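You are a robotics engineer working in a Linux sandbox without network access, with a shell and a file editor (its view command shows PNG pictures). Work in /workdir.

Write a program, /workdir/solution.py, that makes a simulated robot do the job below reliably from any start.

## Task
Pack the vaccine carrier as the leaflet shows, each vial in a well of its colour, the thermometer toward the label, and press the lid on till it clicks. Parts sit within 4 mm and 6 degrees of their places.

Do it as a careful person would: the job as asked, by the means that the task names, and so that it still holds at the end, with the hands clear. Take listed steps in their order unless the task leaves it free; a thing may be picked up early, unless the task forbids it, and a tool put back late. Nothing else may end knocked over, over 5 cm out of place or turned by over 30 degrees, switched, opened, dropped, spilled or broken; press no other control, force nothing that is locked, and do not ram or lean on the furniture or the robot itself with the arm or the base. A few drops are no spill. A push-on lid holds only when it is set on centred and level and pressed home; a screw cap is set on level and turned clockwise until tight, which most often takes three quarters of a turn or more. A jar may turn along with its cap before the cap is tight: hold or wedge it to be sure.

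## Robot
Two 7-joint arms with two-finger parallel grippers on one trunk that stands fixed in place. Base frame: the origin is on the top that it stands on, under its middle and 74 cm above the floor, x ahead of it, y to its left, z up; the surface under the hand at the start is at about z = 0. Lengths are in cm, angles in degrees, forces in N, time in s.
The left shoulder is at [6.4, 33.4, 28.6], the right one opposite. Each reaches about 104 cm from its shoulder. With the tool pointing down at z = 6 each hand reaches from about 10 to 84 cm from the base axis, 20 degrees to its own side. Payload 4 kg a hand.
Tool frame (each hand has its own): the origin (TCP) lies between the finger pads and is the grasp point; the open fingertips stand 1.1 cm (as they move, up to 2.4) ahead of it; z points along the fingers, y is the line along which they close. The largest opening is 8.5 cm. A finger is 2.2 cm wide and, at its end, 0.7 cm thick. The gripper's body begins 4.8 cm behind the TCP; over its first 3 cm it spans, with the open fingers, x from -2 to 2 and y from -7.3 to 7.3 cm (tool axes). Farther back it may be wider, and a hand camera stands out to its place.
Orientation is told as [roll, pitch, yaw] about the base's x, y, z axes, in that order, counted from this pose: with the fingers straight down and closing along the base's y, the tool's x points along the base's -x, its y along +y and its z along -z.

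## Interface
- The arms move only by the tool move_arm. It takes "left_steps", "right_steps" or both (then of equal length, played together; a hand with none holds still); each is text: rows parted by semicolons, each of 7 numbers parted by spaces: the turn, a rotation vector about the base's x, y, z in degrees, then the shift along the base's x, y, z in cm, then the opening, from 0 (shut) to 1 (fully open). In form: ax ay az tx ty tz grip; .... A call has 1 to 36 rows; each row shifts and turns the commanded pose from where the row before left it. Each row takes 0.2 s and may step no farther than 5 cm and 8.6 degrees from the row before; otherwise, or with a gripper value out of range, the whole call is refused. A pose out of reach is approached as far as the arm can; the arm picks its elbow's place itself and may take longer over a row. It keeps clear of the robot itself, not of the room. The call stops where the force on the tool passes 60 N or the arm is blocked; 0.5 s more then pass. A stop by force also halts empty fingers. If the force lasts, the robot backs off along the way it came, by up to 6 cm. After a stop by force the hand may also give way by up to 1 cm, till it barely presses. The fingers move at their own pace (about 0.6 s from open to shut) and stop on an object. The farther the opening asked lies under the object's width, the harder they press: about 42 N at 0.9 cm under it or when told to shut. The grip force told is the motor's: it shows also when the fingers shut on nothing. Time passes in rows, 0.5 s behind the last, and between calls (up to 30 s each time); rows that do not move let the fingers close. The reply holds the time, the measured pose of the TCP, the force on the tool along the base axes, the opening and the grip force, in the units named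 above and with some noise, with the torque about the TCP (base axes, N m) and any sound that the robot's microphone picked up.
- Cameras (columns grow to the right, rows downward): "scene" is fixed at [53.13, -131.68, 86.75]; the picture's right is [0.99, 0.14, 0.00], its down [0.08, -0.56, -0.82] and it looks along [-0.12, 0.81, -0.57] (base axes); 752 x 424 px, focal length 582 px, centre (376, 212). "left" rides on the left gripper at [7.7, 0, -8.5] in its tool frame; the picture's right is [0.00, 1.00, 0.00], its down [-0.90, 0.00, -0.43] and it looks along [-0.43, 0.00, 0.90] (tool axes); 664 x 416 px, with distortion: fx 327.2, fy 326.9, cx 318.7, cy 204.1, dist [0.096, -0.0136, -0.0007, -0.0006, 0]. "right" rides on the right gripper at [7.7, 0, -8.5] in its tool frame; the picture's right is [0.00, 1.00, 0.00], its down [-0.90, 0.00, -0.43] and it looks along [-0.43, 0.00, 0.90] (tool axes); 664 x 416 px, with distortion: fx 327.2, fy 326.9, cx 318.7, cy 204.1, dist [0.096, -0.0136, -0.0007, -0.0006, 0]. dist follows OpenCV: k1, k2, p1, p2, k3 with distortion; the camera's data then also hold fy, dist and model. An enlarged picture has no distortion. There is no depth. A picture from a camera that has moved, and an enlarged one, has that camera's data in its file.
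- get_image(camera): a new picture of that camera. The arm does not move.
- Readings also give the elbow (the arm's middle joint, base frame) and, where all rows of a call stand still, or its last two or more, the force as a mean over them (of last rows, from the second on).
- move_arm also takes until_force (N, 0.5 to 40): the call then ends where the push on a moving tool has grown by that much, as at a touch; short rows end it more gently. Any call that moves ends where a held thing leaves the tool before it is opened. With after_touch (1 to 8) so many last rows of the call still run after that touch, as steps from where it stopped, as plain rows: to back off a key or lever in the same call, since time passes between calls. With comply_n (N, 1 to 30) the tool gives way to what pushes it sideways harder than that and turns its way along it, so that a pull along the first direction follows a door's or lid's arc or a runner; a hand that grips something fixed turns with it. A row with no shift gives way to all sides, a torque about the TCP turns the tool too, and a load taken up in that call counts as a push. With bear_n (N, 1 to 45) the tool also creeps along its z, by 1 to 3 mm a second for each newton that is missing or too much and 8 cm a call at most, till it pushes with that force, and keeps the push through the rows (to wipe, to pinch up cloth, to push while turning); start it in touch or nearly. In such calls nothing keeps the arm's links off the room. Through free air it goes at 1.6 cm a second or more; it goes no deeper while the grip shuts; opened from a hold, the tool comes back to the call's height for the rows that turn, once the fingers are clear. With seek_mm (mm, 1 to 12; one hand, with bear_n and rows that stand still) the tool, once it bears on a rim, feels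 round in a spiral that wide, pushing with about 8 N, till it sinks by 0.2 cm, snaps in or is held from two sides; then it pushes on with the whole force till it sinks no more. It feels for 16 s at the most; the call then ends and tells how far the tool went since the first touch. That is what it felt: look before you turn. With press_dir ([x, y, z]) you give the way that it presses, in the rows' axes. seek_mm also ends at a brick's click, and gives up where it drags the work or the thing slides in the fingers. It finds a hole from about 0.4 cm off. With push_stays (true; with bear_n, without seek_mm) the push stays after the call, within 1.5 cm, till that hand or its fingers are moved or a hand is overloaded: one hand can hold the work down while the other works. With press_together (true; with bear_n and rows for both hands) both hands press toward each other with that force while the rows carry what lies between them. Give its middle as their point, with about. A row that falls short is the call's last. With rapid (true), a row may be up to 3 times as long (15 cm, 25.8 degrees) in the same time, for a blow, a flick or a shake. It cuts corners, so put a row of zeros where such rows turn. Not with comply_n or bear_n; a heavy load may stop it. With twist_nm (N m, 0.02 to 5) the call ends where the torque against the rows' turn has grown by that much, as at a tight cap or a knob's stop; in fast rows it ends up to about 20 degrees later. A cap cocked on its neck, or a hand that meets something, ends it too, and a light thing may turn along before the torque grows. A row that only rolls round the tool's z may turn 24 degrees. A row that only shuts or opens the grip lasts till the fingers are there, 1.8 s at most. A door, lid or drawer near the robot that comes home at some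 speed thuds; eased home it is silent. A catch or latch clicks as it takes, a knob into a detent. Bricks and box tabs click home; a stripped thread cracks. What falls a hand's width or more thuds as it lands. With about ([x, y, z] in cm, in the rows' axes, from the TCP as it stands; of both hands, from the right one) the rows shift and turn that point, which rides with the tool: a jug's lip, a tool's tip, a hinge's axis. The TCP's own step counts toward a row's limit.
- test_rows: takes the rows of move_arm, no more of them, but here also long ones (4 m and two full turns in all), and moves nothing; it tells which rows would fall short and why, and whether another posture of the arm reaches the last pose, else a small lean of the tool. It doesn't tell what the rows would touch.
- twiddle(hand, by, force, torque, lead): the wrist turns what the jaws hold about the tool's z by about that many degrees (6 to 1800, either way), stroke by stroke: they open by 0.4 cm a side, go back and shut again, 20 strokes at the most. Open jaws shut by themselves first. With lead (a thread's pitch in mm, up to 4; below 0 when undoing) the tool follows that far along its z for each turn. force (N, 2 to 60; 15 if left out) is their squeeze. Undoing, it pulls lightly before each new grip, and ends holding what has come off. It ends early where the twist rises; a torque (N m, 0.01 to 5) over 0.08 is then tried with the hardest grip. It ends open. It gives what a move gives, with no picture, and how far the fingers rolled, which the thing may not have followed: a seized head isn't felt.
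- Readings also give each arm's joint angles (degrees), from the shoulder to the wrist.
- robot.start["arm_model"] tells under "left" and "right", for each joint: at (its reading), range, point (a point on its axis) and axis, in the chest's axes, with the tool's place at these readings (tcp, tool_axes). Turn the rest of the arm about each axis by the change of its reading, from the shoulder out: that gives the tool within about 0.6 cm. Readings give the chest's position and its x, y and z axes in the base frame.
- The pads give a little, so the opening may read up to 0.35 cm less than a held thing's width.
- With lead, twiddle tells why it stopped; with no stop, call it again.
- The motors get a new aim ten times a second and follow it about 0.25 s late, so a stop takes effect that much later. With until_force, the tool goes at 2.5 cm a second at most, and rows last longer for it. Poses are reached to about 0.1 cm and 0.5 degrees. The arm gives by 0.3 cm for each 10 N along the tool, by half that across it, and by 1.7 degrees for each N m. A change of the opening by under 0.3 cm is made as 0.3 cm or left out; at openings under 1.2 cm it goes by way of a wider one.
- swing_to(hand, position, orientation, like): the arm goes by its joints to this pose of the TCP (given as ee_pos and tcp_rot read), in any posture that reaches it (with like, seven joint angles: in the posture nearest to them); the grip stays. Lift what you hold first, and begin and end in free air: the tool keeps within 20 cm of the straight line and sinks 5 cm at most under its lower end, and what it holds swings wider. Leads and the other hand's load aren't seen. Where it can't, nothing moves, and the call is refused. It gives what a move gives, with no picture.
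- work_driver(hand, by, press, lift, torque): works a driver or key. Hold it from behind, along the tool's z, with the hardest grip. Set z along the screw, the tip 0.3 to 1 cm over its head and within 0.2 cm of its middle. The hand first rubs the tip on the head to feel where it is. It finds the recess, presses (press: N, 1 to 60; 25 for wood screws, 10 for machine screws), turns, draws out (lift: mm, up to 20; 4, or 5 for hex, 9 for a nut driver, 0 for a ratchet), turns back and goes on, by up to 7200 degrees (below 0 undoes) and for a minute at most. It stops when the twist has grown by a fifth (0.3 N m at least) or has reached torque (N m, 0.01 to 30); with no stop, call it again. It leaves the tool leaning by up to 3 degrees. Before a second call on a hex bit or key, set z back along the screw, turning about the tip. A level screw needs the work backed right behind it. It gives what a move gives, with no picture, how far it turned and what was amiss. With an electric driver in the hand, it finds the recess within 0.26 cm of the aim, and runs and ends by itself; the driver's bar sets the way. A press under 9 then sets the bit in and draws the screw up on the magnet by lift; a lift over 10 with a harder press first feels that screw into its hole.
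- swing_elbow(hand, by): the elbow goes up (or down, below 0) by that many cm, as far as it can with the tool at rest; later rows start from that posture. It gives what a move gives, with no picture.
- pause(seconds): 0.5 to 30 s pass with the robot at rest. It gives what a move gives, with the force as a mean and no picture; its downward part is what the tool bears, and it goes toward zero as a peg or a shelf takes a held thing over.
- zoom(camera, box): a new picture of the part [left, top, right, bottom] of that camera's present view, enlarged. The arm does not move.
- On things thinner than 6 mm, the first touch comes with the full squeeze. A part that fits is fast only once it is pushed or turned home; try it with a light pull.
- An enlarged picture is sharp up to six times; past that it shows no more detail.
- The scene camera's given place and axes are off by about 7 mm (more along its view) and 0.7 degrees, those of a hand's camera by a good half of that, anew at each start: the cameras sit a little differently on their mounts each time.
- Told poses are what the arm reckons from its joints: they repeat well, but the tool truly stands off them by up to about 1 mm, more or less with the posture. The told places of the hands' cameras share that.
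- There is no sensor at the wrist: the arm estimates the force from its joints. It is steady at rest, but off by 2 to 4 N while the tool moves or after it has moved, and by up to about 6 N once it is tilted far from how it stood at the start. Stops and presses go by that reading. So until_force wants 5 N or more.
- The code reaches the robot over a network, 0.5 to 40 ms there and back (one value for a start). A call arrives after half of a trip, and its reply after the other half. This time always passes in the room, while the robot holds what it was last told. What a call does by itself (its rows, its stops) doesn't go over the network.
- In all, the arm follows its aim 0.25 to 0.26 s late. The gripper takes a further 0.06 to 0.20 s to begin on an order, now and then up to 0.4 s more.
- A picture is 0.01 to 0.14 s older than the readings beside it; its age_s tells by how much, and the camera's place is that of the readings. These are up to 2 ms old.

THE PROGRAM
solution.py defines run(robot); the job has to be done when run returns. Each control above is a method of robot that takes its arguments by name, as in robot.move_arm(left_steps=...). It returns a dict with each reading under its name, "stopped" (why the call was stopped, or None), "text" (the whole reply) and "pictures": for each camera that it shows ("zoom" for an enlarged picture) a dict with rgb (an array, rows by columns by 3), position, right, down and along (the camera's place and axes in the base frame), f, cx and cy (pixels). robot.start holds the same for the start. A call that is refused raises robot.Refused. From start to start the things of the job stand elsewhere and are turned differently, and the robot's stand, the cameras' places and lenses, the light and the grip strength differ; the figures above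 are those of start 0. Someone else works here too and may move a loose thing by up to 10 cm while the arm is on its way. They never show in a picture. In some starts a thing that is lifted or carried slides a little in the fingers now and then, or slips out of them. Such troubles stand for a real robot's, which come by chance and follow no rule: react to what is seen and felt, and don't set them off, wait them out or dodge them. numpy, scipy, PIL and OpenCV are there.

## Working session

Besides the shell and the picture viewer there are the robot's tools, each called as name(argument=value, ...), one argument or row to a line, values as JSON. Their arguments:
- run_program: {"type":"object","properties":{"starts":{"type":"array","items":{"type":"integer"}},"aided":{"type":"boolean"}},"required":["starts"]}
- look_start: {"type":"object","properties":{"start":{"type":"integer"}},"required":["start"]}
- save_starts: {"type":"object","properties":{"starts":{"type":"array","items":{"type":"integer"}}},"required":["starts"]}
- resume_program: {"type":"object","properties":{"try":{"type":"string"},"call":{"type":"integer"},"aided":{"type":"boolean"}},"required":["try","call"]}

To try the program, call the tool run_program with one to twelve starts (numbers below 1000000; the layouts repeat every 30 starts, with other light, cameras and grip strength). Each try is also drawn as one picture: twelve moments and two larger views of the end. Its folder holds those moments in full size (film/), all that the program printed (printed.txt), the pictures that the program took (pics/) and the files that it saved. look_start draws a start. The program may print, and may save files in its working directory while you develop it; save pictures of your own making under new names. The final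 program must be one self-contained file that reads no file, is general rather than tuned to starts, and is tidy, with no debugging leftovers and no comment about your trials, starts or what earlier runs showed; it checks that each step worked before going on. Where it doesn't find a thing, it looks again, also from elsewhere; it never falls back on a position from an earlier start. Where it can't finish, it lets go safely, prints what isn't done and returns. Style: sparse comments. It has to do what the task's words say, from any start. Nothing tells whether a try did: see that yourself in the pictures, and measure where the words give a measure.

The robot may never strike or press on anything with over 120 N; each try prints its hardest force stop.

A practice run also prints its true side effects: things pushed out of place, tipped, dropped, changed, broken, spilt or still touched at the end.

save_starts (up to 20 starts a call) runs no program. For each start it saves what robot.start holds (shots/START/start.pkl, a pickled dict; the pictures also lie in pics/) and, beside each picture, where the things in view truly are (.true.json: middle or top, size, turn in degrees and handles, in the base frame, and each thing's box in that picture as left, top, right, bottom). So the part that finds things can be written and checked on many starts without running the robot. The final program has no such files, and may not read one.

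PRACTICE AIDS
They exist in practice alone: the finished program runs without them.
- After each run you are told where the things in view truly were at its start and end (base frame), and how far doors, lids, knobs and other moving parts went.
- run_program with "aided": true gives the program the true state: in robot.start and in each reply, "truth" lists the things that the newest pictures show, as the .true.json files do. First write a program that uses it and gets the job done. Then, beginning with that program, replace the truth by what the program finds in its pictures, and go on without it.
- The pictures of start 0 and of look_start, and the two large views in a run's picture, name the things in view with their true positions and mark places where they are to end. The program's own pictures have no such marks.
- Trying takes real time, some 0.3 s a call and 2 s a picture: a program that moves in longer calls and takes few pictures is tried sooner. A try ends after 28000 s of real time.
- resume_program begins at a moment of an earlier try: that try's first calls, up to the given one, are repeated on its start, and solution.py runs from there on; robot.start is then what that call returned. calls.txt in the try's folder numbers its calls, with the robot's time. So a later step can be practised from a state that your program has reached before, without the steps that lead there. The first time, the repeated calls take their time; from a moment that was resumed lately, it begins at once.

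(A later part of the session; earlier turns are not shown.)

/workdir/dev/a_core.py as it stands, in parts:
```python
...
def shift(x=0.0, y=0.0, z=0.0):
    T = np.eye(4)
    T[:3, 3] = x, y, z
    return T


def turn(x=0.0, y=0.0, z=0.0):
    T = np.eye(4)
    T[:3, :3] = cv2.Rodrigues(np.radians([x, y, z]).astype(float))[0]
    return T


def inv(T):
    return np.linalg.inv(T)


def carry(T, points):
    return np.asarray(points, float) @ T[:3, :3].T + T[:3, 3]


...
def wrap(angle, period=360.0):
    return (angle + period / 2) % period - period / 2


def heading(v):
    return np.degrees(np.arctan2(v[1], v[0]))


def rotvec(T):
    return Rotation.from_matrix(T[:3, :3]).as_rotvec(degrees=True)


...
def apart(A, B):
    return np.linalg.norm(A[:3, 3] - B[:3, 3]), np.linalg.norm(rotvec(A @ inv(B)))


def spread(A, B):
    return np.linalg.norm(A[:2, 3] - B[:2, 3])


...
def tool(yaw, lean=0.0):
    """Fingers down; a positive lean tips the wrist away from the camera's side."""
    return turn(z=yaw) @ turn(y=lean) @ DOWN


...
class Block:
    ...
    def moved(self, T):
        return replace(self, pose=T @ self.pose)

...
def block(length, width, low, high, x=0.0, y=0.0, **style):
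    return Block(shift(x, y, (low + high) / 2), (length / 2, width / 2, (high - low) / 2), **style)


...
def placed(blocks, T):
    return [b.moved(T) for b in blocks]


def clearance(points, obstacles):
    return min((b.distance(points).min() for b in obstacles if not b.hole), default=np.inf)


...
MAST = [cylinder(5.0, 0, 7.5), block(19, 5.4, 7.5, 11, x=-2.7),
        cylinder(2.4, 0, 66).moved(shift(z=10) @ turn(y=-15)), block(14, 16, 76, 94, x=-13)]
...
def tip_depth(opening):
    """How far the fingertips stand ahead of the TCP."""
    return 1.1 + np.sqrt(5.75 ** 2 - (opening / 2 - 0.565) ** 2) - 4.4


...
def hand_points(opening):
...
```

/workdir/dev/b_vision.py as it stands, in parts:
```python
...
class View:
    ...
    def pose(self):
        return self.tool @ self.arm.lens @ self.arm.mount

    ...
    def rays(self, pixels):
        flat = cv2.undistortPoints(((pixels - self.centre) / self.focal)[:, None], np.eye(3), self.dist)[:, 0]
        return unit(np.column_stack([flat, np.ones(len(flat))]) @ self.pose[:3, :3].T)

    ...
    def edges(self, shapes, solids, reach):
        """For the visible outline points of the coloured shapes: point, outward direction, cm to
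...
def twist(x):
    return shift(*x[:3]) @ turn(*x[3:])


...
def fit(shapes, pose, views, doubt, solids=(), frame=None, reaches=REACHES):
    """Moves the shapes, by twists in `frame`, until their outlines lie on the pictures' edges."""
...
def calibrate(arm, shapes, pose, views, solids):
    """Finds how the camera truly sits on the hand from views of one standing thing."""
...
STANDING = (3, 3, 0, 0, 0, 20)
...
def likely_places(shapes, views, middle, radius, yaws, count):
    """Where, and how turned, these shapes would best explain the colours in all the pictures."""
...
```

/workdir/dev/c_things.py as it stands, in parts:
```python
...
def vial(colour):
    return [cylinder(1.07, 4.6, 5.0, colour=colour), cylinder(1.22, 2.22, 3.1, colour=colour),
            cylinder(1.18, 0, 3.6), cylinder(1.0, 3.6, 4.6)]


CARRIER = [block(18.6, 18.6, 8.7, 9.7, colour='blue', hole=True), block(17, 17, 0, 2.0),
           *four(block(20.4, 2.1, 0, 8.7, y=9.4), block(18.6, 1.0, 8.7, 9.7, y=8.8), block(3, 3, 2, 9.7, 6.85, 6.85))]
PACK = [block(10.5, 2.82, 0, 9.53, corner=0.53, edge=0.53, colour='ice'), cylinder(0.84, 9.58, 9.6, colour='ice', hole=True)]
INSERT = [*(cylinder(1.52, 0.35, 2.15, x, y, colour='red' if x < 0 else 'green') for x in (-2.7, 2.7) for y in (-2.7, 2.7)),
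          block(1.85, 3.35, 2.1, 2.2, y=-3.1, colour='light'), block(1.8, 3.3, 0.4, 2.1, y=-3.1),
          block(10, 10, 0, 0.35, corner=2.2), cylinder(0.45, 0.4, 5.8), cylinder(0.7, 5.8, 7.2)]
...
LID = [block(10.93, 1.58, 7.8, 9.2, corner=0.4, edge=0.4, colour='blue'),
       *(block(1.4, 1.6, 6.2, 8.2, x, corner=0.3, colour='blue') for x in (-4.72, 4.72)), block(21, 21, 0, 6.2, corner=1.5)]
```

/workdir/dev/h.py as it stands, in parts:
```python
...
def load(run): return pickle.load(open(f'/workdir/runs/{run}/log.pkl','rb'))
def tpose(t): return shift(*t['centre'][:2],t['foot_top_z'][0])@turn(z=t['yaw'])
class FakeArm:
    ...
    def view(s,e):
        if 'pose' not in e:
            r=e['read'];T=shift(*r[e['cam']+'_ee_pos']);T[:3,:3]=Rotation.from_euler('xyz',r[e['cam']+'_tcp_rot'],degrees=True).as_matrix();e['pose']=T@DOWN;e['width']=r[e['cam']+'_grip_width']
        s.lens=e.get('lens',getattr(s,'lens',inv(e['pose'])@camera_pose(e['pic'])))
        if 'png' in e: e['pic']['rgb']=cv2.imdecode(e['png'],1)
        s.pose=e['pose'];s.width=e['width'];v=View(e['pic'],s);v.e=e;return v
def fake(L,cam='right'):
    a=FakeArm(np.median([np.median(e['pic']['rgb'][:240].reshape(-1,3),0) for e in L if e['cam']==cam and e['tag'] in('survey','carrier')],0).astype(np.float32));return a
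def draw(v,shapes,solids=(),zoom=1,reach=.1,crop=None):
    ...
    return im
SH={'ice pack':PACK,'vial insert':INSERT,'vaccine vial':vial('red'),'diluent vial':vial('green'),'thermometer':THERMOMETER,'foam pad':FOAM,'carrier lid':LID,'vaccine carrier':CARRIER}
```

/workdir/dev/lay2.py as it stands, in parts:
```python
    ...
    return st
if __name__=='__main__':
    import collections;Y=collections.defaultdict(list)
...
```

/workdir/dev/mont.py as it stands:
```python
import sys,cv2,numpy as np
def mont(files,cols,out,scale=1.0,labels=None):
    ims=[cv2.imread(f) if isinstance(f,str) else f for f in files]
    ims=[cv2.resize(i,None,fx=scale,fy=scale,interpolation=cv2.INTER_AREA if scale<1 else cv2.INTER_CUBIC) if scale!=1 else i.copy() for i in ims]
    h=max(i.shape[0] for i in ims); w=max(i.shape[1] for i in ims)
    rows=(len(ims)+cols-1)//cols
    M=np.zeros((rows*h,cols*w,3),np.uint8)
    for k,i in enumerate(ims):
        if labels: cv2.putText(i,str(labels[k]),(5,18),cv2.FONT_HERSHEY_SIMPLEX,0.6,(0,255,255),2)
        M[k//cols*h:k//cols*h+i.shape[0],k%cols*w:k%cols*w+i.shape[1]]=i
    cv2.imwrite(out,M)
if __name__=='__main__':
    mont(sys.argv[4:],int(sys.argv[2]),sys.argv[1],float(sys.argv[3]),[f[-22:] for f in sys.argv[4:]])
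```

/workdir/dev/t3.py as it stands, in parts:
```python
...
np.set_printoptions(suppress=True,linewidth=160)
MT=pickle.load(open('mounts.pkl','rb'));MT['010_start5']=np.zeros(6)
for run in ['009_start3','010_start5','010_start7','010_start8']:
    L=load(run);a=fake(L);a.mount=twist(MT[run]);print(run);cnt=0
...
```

```bash
cd /workdir/dev; cat > t4.py <<'EOF'
from h import *
import sys,time,glob
np.set_printoptions(suppress=True,linewidth=200)
def truths(L):
    T=[]
    for e in L:
        for t in e['truth']:
            if not any(u['name']==t['name'] and np.linalg.norm(np.subtract(u['centre'],t['centre']))<1 for u in T): T.append(t)
    return T
K=[('carrier lid',1,180,10),('ice pack',4,180,10),('vial insert',1,360,10),('foam pad',1,90,10),('thermometer',1,180,15),('vaccine vial',2,1,1),('diluent vial',2,1,1)]
if __name__=='__main__':
  for run in sorted(glob.glob('../runs/015_*')):
    L=load(run.split('/')[-1]);a=FakeArm(None);a.calibrated=False;T=truths(L)
    V=[a.view(e) for e in L[:7]];a.calibrated=True;V+=[a.view(e) for e in L[7:]]
    t0=time.time();C=likely_places(CARRIER,V[:7],(35,-15,0),55,range(0,90,6),1)[0];f=calibrate(a,CARRIER,C,V,[]);C=f.pose
    tc=[t for t in T if t['name']=='vaccine carrier'][0]
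    print(run[-8:],a.table_colour,(C[:3,3]-tpose(tc)[:3,3]).round(2),round(f.support,2),a.mount[:3,3].round(2),rotvec(a.mount).round(2),round(time.time()-t0,1))
    solids=placed(CARRIER,C)+MAST
    for n,cnt,per,step in K:
        t0=time.time();out=[]
        F=[fit(SH[n],g,V,(3,3,.4,0,0,20),solids) for g in likely_places(SH[n],V,(35,-15,0),55,range(0,per,step),cnt+3)]
        F.sort(key=lambda f:-f.agreed.sum());got=[]
        for f in F:
            if any(spread(f.pose,g)<2 for g in got): continue
            t=min([t for t in T if t['name']==n],key=lambda t:spread(tpose(t),f.pose));d=apart(tpose(t),f.pose)[0];dy=wrap(heading(f.pose[:3,0])-t['yaw'],per)
            good=((f.agreed>=.5*f.seen)&(f.agreed>=8)).sum()
            out.append(f"{'ok' if d<.5 and abs(dy)<5 else 'XX'} {d:.2f} s{f.support:.2f} a{f.agreed.sum()} v{good}")
            got.append(f.pose)
        for g in got[:cnt]: solids=solids+placed(SH[n],g)
        print('   ',n[:7],' | '.join(out[:cnt+1]),'%.1fs'%(time.time()-t0))
EOF
python3 t4.py
```

```text
5_start0 [142.54506  138.93953  123.744545] [-0.03 -0.09  0.  ] 0.9 [ 0.31 -0.2  -0.19] [ 0.49 -0.4   0.23] 0.4
    carrier ok 0.20 s0.95 a322 v8 | XX 29.50 s0.59 a170 v7 1.4s
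    ice pac ok 0.19 s0.79 a596 v13 | ok 0.17 s0.74 a451 v9 | ok 0.12 s0.96 a425 v8 | ok 0.14 s0.91 a251 v7 | XX 5.92 s0.19 a78 v0 1.5s
    vial in ok 0.13 s0.70 a415 v9 | XX 5.49 s0.29 a177 v0 2.9s
    foam pa ok 0.14 s0.97 a414 v10 0.8s
    thermom ok 0.05 s0.76 a111 v6 | XX 2.41 s0.38 a54 v1 0.4s
    vaccine ok 0.15 s0.80 a115 v6 | ok 0.10 s0.88 a110 v5 | XX 7.16 s0.32 a32 v2 0.8s
    diluent ok 0.06 s0.81 a179 v9 | ok 0.09 s0.85 a149 v8 | XX 9.29 s0.56 a61 v4 0.9s
_start11 [138.32846 137.70993 123.56441] [ 0.03 -0.06 -0.  ] 0.9 [ 0.15 -0.48  0.1 ] [ 0.37  0.19 -0.18] 0.4
    carrier ok 0.22 s0.92 a291 v6 | XX 24.31 s0.63 a172 v8 1.3s
    ice pac ok 0.18 s0.77 a555 v12 | ok 0.12 s0.74 a494 v8 | ok 0.19 s0.67 a341 v6 | ok 0.14 s0.77 a193 v6 | XX 4.12 s0.22 a140 v1 1.6s
    vial in ok 0.05 s0.72 a425 v9 | XX 5.38 s0.30 a173 v1 2.8s
    foam pa ok 0.11 s0.91 a324 v8 0.7s
    thermom ok 0.07 s0.58 a88 v5 | XX 2.67 s0.13 a20 v1 0.4s
    vaccine ok 0.15 s0.83 a201 v12 | XX 27.98 s0.38 a44 v1 | ok 0.17 s0.77 a40 v2 0.8s
    diluent ok 0.15 s0.83 a143 v8 | ok 0.11 s0.78 a108 v6 | XX 13.11 s0.38 a49 v2 0.9s
_start12 [91.847824 92.14734  88.96759 ] [-0.01 -0.07 -0.  ] 0.79 [-0.05  0.19 -0.32] [-0.41  0.27  0.44] 0.3
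    carrier ok 0.11 s0.92 a271 v7 | XX 27.04 s0.62 a173 v8 1.2s
    ice pac ok 0.12 s0.65 a472 v11 | ok 0.12 s0.64 a393 v8 | ok 0.11 s0.59 a288 v6 | ok 0.10 s0.70 a194 v6 | XX 4.13 s0.24 a157 v1 1.5s
    vial in ok 0.08 s0.61 a380 v8 | XX 5.44 s0.25 a166 v0 2.7s
    foam pa ok 0.10 s0.81 a430 v10 | XX 1.97 s0.11 a57 v0 0.7s
    thermom ok 0.09 s0.65 a107 v6 | XX 2.69 s0.16 a29 v0 0.4s
    vaccine ok 0.10 s0.78 a189 v11 | ok 0.26 s0.76 a91 v4 | XX 25.30 s0.45 a47 v1 0.8s
    diluent ok 0.14 s0.81 a113 v6 | ok 0.17 s0.73 a65 v3 | XX 12.04 s0.36 a50 v2 0.8s
_start18 [164.10692 151.67413 134.17943] [-0.    0.03 -0.  ] 0.93 [ 0.16 -0.03 -0.42] [ 0.26  0.02 -0.61] 0.3
    carrier XX 28.30 s0.57 a169 v7 | ok 0.30 s0.90 a161 v3 1.3s
    ice pac ok 0.10 s0.88 a574 v12 | ok 0.09 s0.79 a506 v10 | ok 0.09 s0.76 a361 v7 | ok 0.14 s0.86 a254 v5 | XX 5.73 s0.19 a90 v0 1.4s
    vial in ok 0.11 s0.72 a477 v8 | XX 5.34 s0.43 a215 v3 2.6s
    foam pa ok 0.10 s0.89 a393 v9 | XX 43.36 s0.25 a114 v2 0.7s
    thermom ok 0.14 s0.64 a95 v5 | XX 5.09 s0.05 a6 v0 0.4s
    vaccine XX 14.79 s0.45 a58 v3 | XX 15.21 s0.42 a52 v2 | ok 0.11 s0.85 a39 v1 0.9s
    diluent ok 0.07 s0.79 a129 v7 | XX 27.81 s0.38 a45 v1 | XX 28.39 s0.14 a15 v0 0.9s
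_start20 [145.72008 140.57077 129.69432] [-0.04 -0.05 -0.  ] 0.89 [-0.15  0.12  0.53] [ 0.23 -0.47 -0.37] 0.3
    carrier ok 0.13 s0.93 a298 v7 | XX 22.66 s0.65 a184 v8 1.3s
    ice pac ok 0.18 s0.74 a559 v11 | ok 0.09 s0.82 a516 v10 | ok 0.13 s0.88 a469 v8 | ok 0.08 s0.87 a215 v7 | XX 3.37 s0.18 a119 v0 1.6s
    vial in ok 0.12 s0.71 a358 v8 | XX 5.36 s0.27 a157 v0 2.5s
    foam pa ok 0.09 s0.82 a448 v10 | XX 41.95 s0.24 a104 v1 0.8s
    thermom ok 0.07 s0.62 a95 v6 | XX 2.90 s0.08 a13 v0 0.4s
    vaccine ok 0.10 s0.81 a167 v9 | ok 0.12 s0.87 a104 v6 | XX 19.22 s0.33 a36 v1 0.8s
    diluent ok 0.08 s0.85 a122 v6 | ok 0.15 s0.81 a71 v4 | XX 21.67 s0.40 a48 v1 0.7s
_start22 [158.35461 159.51537 149.36725] [-0.01 -0.01 -0.  ] 0.9 [0.33 0.29 1.08] [0.73 0.2  0.11] 0.3
    carrier ok 0.36 s0.89 a230 v5 | XX 25.54 s0.65 a179 v8 1.2s
    ice pac ok 0.21 s0.92 a643 v11 | ok 0.15 s0.88 a491 v8 | ok 0.15 s0.76 a490 v9 | ok 0.10 s0.83 a339 v7 | XX 5.58 s0.25 a136 v1 1.6s
    vial in ok 0.07 s0.70 a430 v8 | XX 5.37 s0.30 a175 v1 2.6s
    foam pa ok 0.15 s0.68 a421 v10 | XX 40.52 s0.20 a82 v1 0.7s
    thermom XX 0.28 s0.63 a80 v5 | XX 2.48 s0.23 a32 v0 0.4s
    vaccine ok 0.10 s0.83 a183 v9 | ok 0.14 s0.79 a109 v6 | XX 31.56 s0.35 a43 v1 0.9s
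    diluent ok 0.10 s0.80 a191 v9 | ok 0.09 s0.77 a135 v8 | XX 13.36 s0.47 a61 v3 0.8s
_start27 [157.81789 149.2786  133.6069 ] [-0.01 -0.01 -0.  ] 0.88 [0.06 0.22 0.04] [ 0.06 -0.09 -0.17] 0.3
    carrier ok 0.22 s0.97 a476 v11 | XX 17.96 s0.65 a192 v8 1.4s
    ice pac ok 0.14 s0.95 a630 v10 | ok 0.08 s0.65 a327 v7 | ok 0.14 s0.60 a277 v4 | ok 0.12 s0.72 a210 v5 | XX 4.31 s0.22 a108 v0 1.3s
    vial in ok 0.11 s0.75 a518 v9 | XX 5.37 s0.39 a212 v2 2.7s
    foam pa ok 0.10 s0.94 a262 v6 0.5s
    thermom ok 0.10 s0.60 a76 v3 | XX 4.09 s0.03 a4 v0 0.4s
    vaccine ok 0.07 s0.79 a139 v7 | ok 0.11 s0.84 a109 v6 | XX 16.82 s0.47 a62 v1 0.8s
    diluent ok 0.10 s0.79 a176 v10 | ok 0.15 s0.78 a94 v5 | XX 25.50 s0.57 a73 v5 0.8s
5_start3 [137.7804  140.58258 131.2148 ] [-0.03  0.03 -0.  ] 0.89 [ 0.02  0.53 -0.41] [ 0.23 -0.12 -0.28] 0.3
    carrier ok 0.20 s0.95 a351 v8 | XX 20.69 s0.70 a189 v9 1.4s
    ice pac ok 0.15 s0.92 a430 v8 | ok 0.18 s0.61 a364 v5 | ok 0.16 s0.57 a288 v5 | ok 0.21 s0.83 a258 v5 | XX 4.44 s0.24 a141 v0 1.6s
    vial in ok 0.11 s0.72 a442 v9 | XX 5.38 s0.31 a188 v0 2.6s
    foam pa XX 1.30 s0.53 a269 v6 | XX 36.06 s0.18 a70 v0 0.6s
    thermom ok 0.11 s0.50 a73 v3 | XX 3.03 s0.12 a21 v0 0.3s
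    vaccine ok 0.07 s0.82 a116 v6 | ok 0.22 s0.72 a61 v3 | XX 7.17 s0.35 a39 v1 0.7s
    diluent ok 0.14 s0.85 a108 v7 | XX 23.23 s0.42 a59 v2 | ok 0.13 s0.73 a54 v3 0.8s
5_start7 [130.0972   133.74387  127.100266] [-0.03 -0.03 -0.  ] 0.82 [-0.14  0.29 -0.4 ] [0.64 0.04 0.04] 0.3
    carrier ok 0.25 s0.80 a233 v5 | XX 23.71 s0.61 a171 v8 1.2s
    ice pac ok 0.21 s0.80 a594 v12 | ok 0.24 s0.68 a389 v8 | ok 0.15 s0.89 a300 v7 | ok 0.19 s0.84 a275 v7 | XX 5.93 s0.19 a141 v0 1.4s
    vial in ok 0.10 s0.77 a444 v8 | XX 5.28 s0.29 a184 v0 2.4s
    foam pa ok 0.07 s0.84 a446 v10 0.7s
    thermom ok 0.18 s0.50 a66 v3 | XX 2.65 s0.23 a30 v0 0.4s
    vaccine ok 0.09 s0.78 a150 v7 | ok 0.25 s0.72 a70 v4 | XX 21.32 s0.54 a61 v3 0.7s
    diluent ok 0.06 s0.80 a176 v9 | XX 25.97 s0.53 a45 v2 | ok 0.15 s0.67 a37 v2 0.7s
```

```bash
cd /workdir/dev; cat > t5.py <<'EOF'
from t4 import *
def prep(run):
    L=load(run);a=FakeArm(None);a.calibrated=False;T=truths(L)
    V=[a.view(e) for e in L[:7]];a.calibrated=True;V+=[a.view(e) for e in L[7:]]
    C=likely_places(CARRIER,V[:7],(35,-15,0),55,range(0,90,6),1)[0];C=calibrate(a,CARRIER,C,V,[]).pose
    return V,T,C
if __name__=='__main__':
    V,T,C=prep('015_start18')
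    ims=[v.raw[...,::-1] for v in V[:8]]
    V,T,C=prep('015_start3');t=[t for t in T if 'foam' in t['name']][0]
    ims+=[V[0].raw[...,::-1],V[1].raw[...,::-1]]+[cv2.cvtColor((np.clip(V[k].paint['dark']/2.25,0,1)*255).astype(np.uint8),8) for k in(0,1)]
    mont(ims,4,'m1.png',.55)
EOF
python3 t5.py
```

```text
(no output)
```

View /workdir/dev/m1.png

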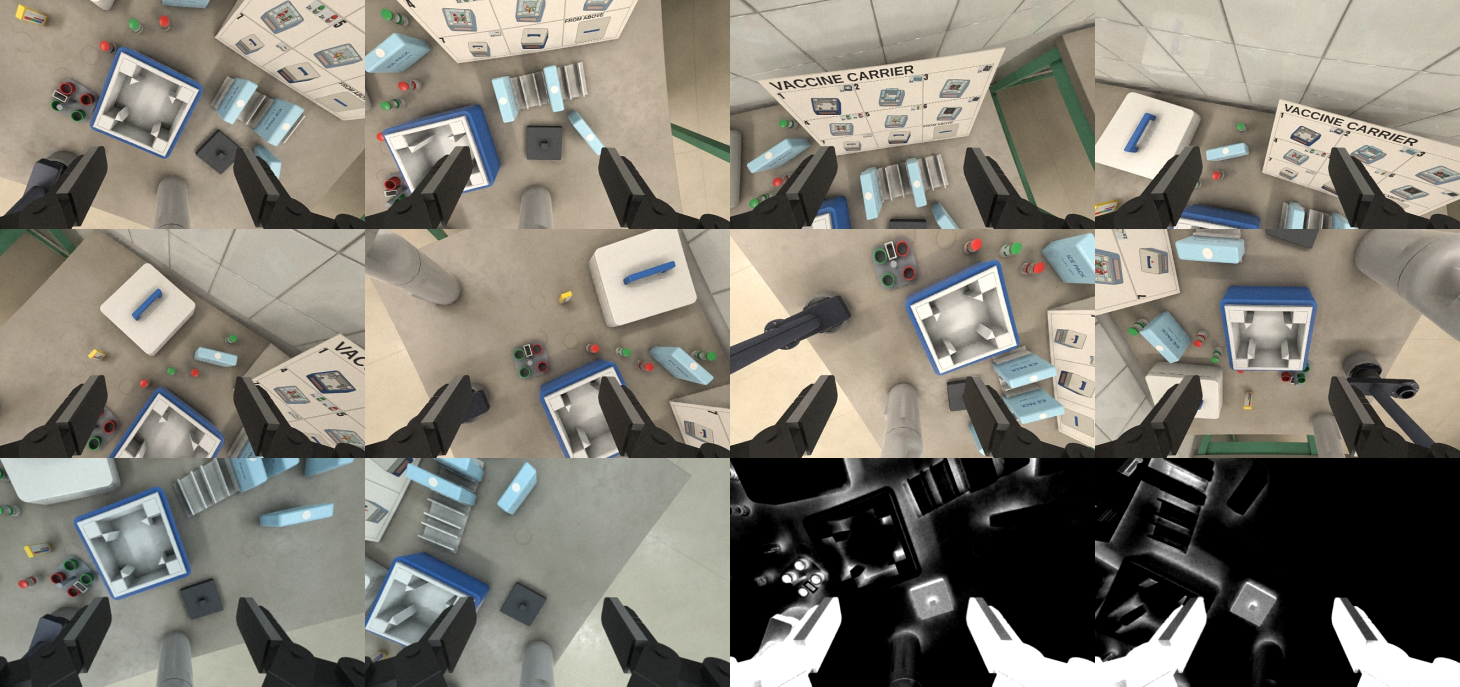

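```bash
cd /workdir/dev; cat >> b_vision.py <<'EOF'


def landmarks(views):
    """Points of printed detail, placed in space by matching them between pictures."""
    sift, matcher, marked, points = cv2.SIFT_create(900), cv2.BFMatcher(), [], [np.zeros((0, 3))]
    for view in views:
        keys, marks = sift.detectAndCompute(cv2.cvtColor(view.raw, cv2.COLOR_RGB2GRAY), view.clear.astype(np.uint8))
        if len(keys) > 2:
            marked.append((view.eye, view.rays(np.array([k.pt for k in keys])), marks))
    for (p, rays_p, marks_p), (q, rays_q, marks_q) in itertools.combinations(marked, 2):
        pairs = [(m.queryIdx, m.trainIdx) for m, n in matcher.knnMatch(marks_p, marks_q, k=2) if m.distance < 0.8 * n.distance]
        if pairs:
            u, v = rays_p[[i for i, _ in pairs]], rays_q[[j for _, j in pairs]]
            across = np.cross(u, v)
            sine = np.linalg.norm(across, axis=1) + 1e-9
            depth = (np.cross(q - p, v) * across).sum(1) / sine ** 2
            points.append((p + depth[:, None] * u)[(np.abs(across @ (q - p)) < 0.25 * sine) & (sine > 0.12) & (depth > 10)])
    return np.vstack(points)
EOF
cat > t6.py <<'EOF'
from t5 import *
ims=[]
for run in sorted(glob.glob('../runs/015_*')):
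    V,T,C=prep(run.split('/')[-1]);t0=time.time();P=landmarks(V);dt=time.time()-t0
    lf=tpose([t for t in T if t['name']=='leaflet'][0]);Q=carry(inv(lf),P);Q=Q[(Q[:,2]>2)&(Q[:,2]<45)]
    im=np.full((330,400,3),255,np.uint8)
    for q in Q:
        col=(0,0,255) if q[2]>12 else (255,0,0)
        cv2.circle(im,(int(200+3*q[0]),int(60-3*q[1])),1,col,-1)
        if abs(q[0])<25: cv2.circle(im,(int(250+3*q[1]),int(325-3*q[2])),1,col,-1)
    cv2.rectangle(im,(200-63,60-29),(200+63,60+29),(0,0,0),1);cv2.putText(im,f'{run[-7:]} {len(Q)} {dt:.1f}s',(5,320),0,.5,(0,0,0),1);cv2.rectangle(im,(0,0),(399,329),(0,0,0),1);ims.append(im)
mont(ims,3,'m1.png')
EOF
python3 t6.py
```

```text
(no output)
```

View /workdir/dev/m1.png

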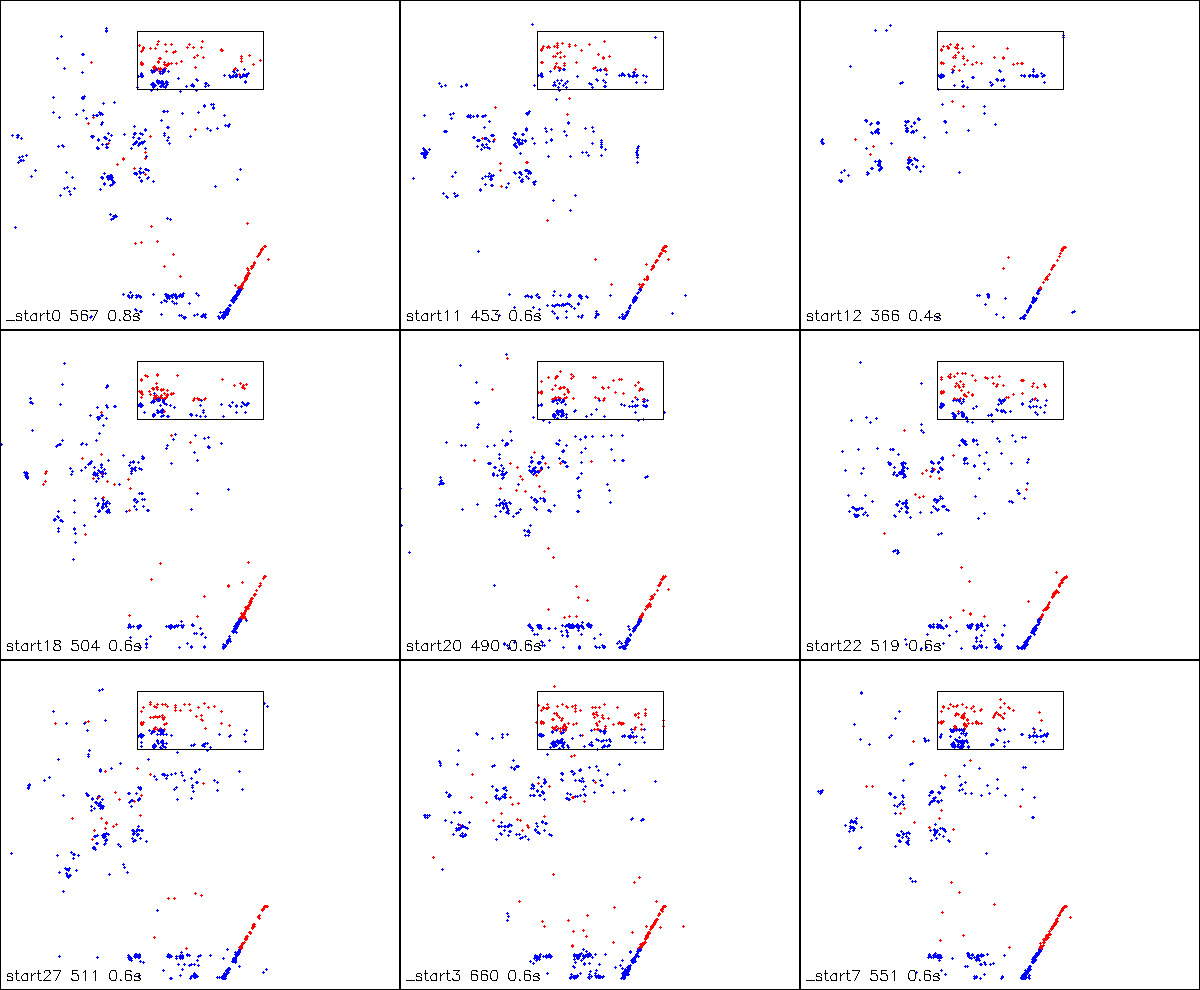

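```bash
cd /workdir/dev; cat > t7.py <<'EOF'
from h import *
np.set_printoptions(suppress=True,linewidth=200)
S=list(CARRIER)+[b for k in range(4) for b in placed(PACK,turn(z=90*k)@shift(0,6.84,2))]+placed(INSERT,shift(z=2))+[b for x,y in((-2.7,2.7),(2.7,-2.7),(-2.7,-2.7)) for b in placed(vial('red'),shift(x,y,2.4))]
for op in (2.36,3.0):
  for t in (45,225,30,0):
    print(op,t,[(l,round(float(clearance(carry(shift(2.7,2.7,2.4+3.7)@tool(t,l)@shift(z=.8-tip_depth(2.36)),hand_points(op)),S)),2)) for l in(0,12,20,25,27,30,35)])
print(len(hand_points(2)))
MT=pickle.load(open('mounts.pkl','rb'))
ims=[]
for run in ['009_start3','010_start7','010_start8','010_start0']:
    L=load(run);a=fake(L);a.mount=twist(MT[run])
    for e in L:
        if e['tag'] in('grip carrier lid','high carrier lid') and e['cam']=='right':
            a.__dict__.pop('lens',None);v=a.view(e);T=fit(LID,tpose([t for t in e['truth'] if 'lid' in t['name']][0]),[v],STANDING).pose
            top=block(21,21,5.2,6.2,corner=1.5,edge=.5,colour='light');E=v.edges([top.moved(T)],placed(LID[:3],T),.5);ok=~np.isnan(E[:,6]);P=carry(inv(T),E[:,:3])
            print(run,e['tag'],len(E),ok.sum(),[np.round(np.median(E[ok&m,6]),2) if (ok&m).sum()>2 else None for m in((P[:,0]>9)&(abs(P[:,1])<8),(P[:,0]<-9)&(abs(P[:,1])<8),(P[:,1]>9)&(abs(P[:,0])<8),(P[:,1]<-9)&(abs(P[:,0])<8),(abs(P[:,0])>9.5)&(abs(P[:,1])>9.5))])
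            if len(ims)<4: ims.append(draw(v,placed(LID[:3]+[top],T),reach=.5))
mont(ims,2,'m1.png',.8)
EOF
python3 t7.py
```

```text
2.36 45 [(0, -1.14), (12, -1.31), (20, -1.21), (25, -1.36), (27, -1.41), (30, -1.33), (35, -1.38)]
2.36 225 [(0, -1.14), (12, -0.57), (20, -0.17), (25, 0.06), (27, 0.18), (30, -0.15), (35, -0.72)]
2.36 30 [(0, -1.28), (12, -1.33), (20, -1.28), (25, -1.39), (27, -1.39), (30, -1.38), (35, -1.41)]
2.36 0 [(0, -1.37), (12, -1.37), (20, -1.37), (25, -1.37), (27, -1.39), (30, -1.37), (35, -1.37)]
3.0 45 [(0, -1.37), (12, -1.28), (20, -1.38), (25, -1.4), (27, -1.37), (30, -1.37), (35, -1.41)]
3.0 225 [(0, -1.37), (12, -0.79), (20, -0.39), (25, -0.14), (27, -0.04), (30, -0.15), (35, -0.72)]
3.0 30 [(0, -1.41), (12, -1.33), (20, -1.39), (25, -1.39), (27, -1.4), (30, -1.39), (35, -1.39)]
3.0 0 [(0, -1.3), (12, -1.3), (20, -1.3), (25, -1.3), (27, -1.4), (30, -1.3), (35, -1.3)]
736
009_start3 high carrier lid 101 100 [np.float64(0.07), None, np.float64(0.07), np.float64(0.05), np.float64(0.03)]
009_start3 grip carrier lid 53 52 [np.float64(0.07), None, np.float64(0.12), np.float64(0.1), None]
010_start7 high carrier lid 132 100 [np.float64(0.1), None, np.float64(0.08), np.float64(0.05), np.float64(0.04)]
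010_start7 grip carrier lid 52 51 [np.float64(0.08), None, np.float64(0.1), np.float64(0.1), None]
010_start8 high carrier lid 98 97 [np.float64(0.07), None, np.float64(0.01), np.float64(0.07), np.float64(-0.02)]
010_start8 grip carrier lid 48 46 [np.float64(0.05), None, np.float64(0.06), np.float64(0.13), None]
010_start0 high carrier lid 149 147 [np.float64(0.06), np.float64(0.06), np.float64(0.04), np.float64(0.03), np.float64(0.01)]
010_start0 grip carrier lid 48 47 [None, None, np.float64(0.09), np.float64(0.07), None]
```

View /workdir/dev/m1.png

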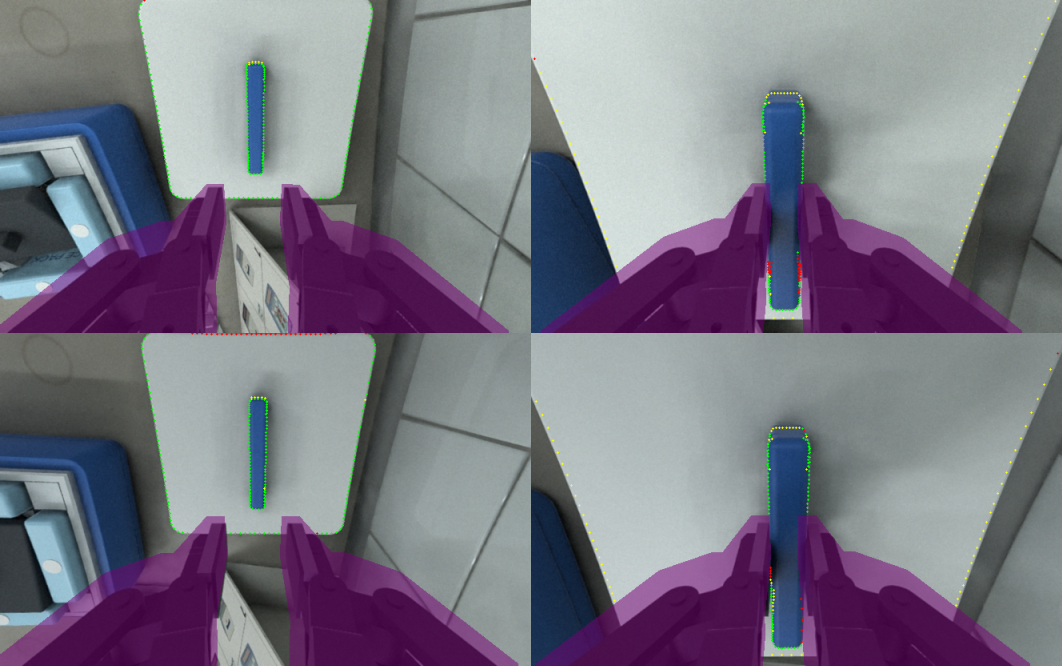

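```bash
cd /workdir/dev; for s in 0 1 2 4 6 7 8; do grep -A8 "== carrier lid" ../runs/010_start$s/printed.txt | grep -E "in |press|heard|end" | cut -c1-150; done; grep -E "^   in " ../runs/010_start6/printed.txt | cut -c1-100; cat t_exp2.py; tail -12 ../runs/012_start4/printed.txt | cut -c1-170
```

```text
   test every row is in reach 
   in 0.09 r [ 31.47 -17.99  18.44] F [ 1.9 -0.2  0.8] w 1.61 41.6 touch
   press -0.11 r [ 31.43 -18.06  18.24] F [ 2.7  0.1 -0.4] w 1.61 42.2 touch
['heard: snap', "stopped in row 15 (right hand): the force on the tool changed by as much as was asked; the commanded pose now lies on the row's line,
   end [0.  0.  8.7] 0 0
   test every row is in reach 
   in 0.10 r [ 31.44 -18.01  18.45] F [ 1.6  0.3 -2.6] w 1.6 40.9 touch
   press -0.11 r [ 31.38 -17.99  18.24] F [-5.6 -5.1 29.2] w 1.6 41.0 
['heard: snap']
   end [0.  0.  8.7] 0 0
   test every row is in reach 
   in 0.15 r [ 31.55 -18.02  18.5 ] F [ 2.3  2.2 -3.4] w 1.58 43.9 touch
   press 0.04 r [ 31.51 -17.99  18.39] F [ 0.2  0.7 -2.1] w 1.58 43.8 touch
['heard: snap', "stopped in row 15 (right hand): the force on the tool changed by as much as was asked; the commanded pose now lies on the row's line,
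   end [0.  0.  8.7] 0 0
   test every row is in reach 
   in 0.19 r [ 31.42 -18.05  18.54] F [ 0.5 -0.6 -0.4] w 1.6 40.1 touch
   press 0.02 r [ 31.51 -18.1   18.37] F [-5.5 -5.5 34.1] w 1.6 39.4 
['heard: snap']
   end [0.  0.  8.7] 0 0
   test every row is in reach 
   in 0.17 r [ 31.5  -11.    18.52] F [-1.6  2.2 -1.8] w 1.58 35.9 touch
   press 0.01 r [ 31.47 -10.94  18.36] F [-8.7 -4.  33.1] w 1.58 36.1 
['heard: snap']
   end [0.  0.  8.7] 0 0
   test every row is in reach 
   in 0.23 r [ 31.46 -17.96  18.58] F [-0.6 -2.   3.4] w 1.6 25.1 touch
   press -0.35 r [ 31.52 -17.9   18.  ] F [-4.3 -2.5 26. ] w 1.55 24.5 
   SLID pressed [-0.  -0.   0.6] tilt 1 dyaw 0 w 1.55 [31.6, -17.9, 13.6] [8.8, 18.5]
   end [-0.07  0.07  8.7 ] 0 2
   test every row is in reach 
   in 0.55 r [ 31.55 -17.95  18.9 ] F [ 1.4  2.1 -4.1] w 1.59 39.4 touch
   press -0.08 r [ 31.62 -18.21  18.27] F [-0.8 -7.4 18.8] w 1.59 40.1 
['heard: snap']
   end [0.  0.  8.8] 0 0
   in 7.20 r [36.38 -6.14 19.59] F [-0.5  0.6 -2.6] w 2.81 35.9 touch
   in -0.02 r [26.58 -6.2  12.37] F [-1.   0.5 -1.8] w 2.81 35.7 touch
   in -0.01 r [ 26.7  -15.92  12.38] F [ 0.   1.2 -1.2] w 2.81 35.9 touch
   in -0.01 r [ 36.28 -15.82  12.38] F [-2.   1.3 -1.2] w 2.81 35.6 touch
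   in -0.02 r [ 31.65 -11.39   9.97] F [-1.5 -0.1  1.2] w 1.4 35.8 touch
   in 1.22 r [31.51 -7.71  8.84] F [-1.9  0.6  1.5] w 2.38 35.9 touch
   in 1.17 r [ 28.22 -10.92   8.79] F [-1.6  1.4  0.6] w 2.41 36.0 touch
   in 1.11 r [ 34.8  -10.93   8.73] F [-1.3  1.2 -0.3] w 2.38 36.0 touch
   in 1.07 r [ 31.52 -14.2    8.69] F [-3.3  1.4 -2. ] w 2.41 35.4 touch
   in 1.69 r [ 29.31 -13.14  11.84] F [-2.   1.   0.5] w 1.19 35.6 touch
   in 0.01 r [ 31.95 -10.56  13.63] F [-1.8  0.   1.1] w 1.04 35.6 touch
   in 0.17 r [ 31.5  -11.    18.52] F [-1.6  2.2 -1.8] w 1.58 35.9 touch

def run(robot):
    robot.start.setdefault('arm_model',{s:{'point':[[0,0,0],[6.4,y,0.05]]} for s,y in(('left',33.4),('right',-33.4))})
    a=Arm(robot,'right');C=shift(31.5,-18,0)@turn(z=-45)
    def tr(tag):
        r=robot.get_image(camera='right');t=[t for t in r['truth'] if t['name']=='foam pad']
        if t: t=t[0];print(tag,'w',a.width,a.squeeze,carry(inv(C),t['centre']).round(2),t['foot_top_z'],t['yaw'],t['tilt'],a.force)
        return t
    G=shift(z=2.8)@tool(270)@shift(z=.8-tip_depth(1.8))
    P=shift(42,-38)@turn(z=-140)
    a.opening=3.4
    a.follow(a.route(a.pose,shift(z=18)@P@G));a.line(shift(z=4)@P@G);a.line(P@G,step=1);a.settle(P@G);tr('before')
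    for o in(1.85,1.7,1.55,1.4):
        a.set_fingers(o);a.follow([a.pose]*3);tr('grip %.2f'%o);a.line(shift(z=2)@P@G,step=1);tr('  lifted');a.line(P@G,step=.5);a.set_fingers(3.4);tr('  released')
    Q=C@shift(z=9.7)
    for o,dz in((1.55,0),(1.55,-.3),(1.7,0)):
        a.set_fingers(o);a.follow([a.pose]*3);a.line(at_height(a.pose,22))
        if spread(a.pose,Q)>2: a.follow(a.route(a.pose,at_height(Q@G,22)))
        a.line(shift(z=2.5)@Q@G);a.settle(shift(z=2.5)@Q@G);tr('over %.2f'%o)
        st=a.line(shift(z=dz)@Q@G,step=.3,until_force=6);tr('in %.2f %s'%(a.pose[2,3]-(Q@G)[2,3],bool(st)))
        a.set_fingers(3.6);tr('  released');robot.pause(seconds=1.5);tr('  later');a.line(shift(z=6)@Q@G,step=1);tr('  left')
        a.line(Q@G,step=1)
    a.line(shift(z=10)@Q@G)
  later w 3.6 0.1 [ 0.   0.  11.4] [9.7, 13.1] -45.0 0 [-1.1 -1.8  0.9]
  left w 3.6 0.1 [ 0.   0.  11.4] [9.7, 13.1] -45.0 0 [-0.4 -1.  -1.1]
over 1.55 w 1.6 2.0 [ 0.07  0.35 14.  ] [12.2, 15.8] -45.0 1 [-0.1 -2.5 -1.3]
in -0.22 False w 1.6 2.4 [ 0.07  0.21 11.4 ] [9.6, 13.1] -45.0 0 [ 1.1 -0.9  2.4]
  released w 3.6 0.1 [ 0.    0.28 11.4 ] [9.7, 13.1] -45.0 0 [-0.3 -0.4 -0.4]
  later w 3.6 0.1 [ 0.    0.28 11.4 ] [9.7, 13.1] -45.0 0 [-0.3 -0.4 -0.4]
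  left w 3.6 0.1 [ 0.    0.28 11.4 ] [9.7, 13.1] -45.0 0 [-2.6 -0.1 -1.9]
over 1.70 w 1.73 1.2 [ 0.    0.14 13.9 ] [12.0, 15.8] -45.0 2 [-0.8 -0.5 -0.3]
in -0.01 False w 1.73 1.4 [-0.07  0.21 11.4 ] [9.7, 13.1] -45.0 0 [-2.  -0.5  2.6]
  released w 3.64 0.1 [-0.07  0.21 11.4 ] [9.7, 13.1] -45.0 0 [-2.1 -0.4  1.4]
  later w 3.64 0.1 [-0.07  0.21 11.4 ] [9.7, 13.1] -45.0 0 [-2.1 -0.4  1.4]
  left w 3.64 0.0 [-0.07  0.21 11.4 ] [9.7, 13.1] -45.0 0 [ 0.2 -2.6 -3.5]
```

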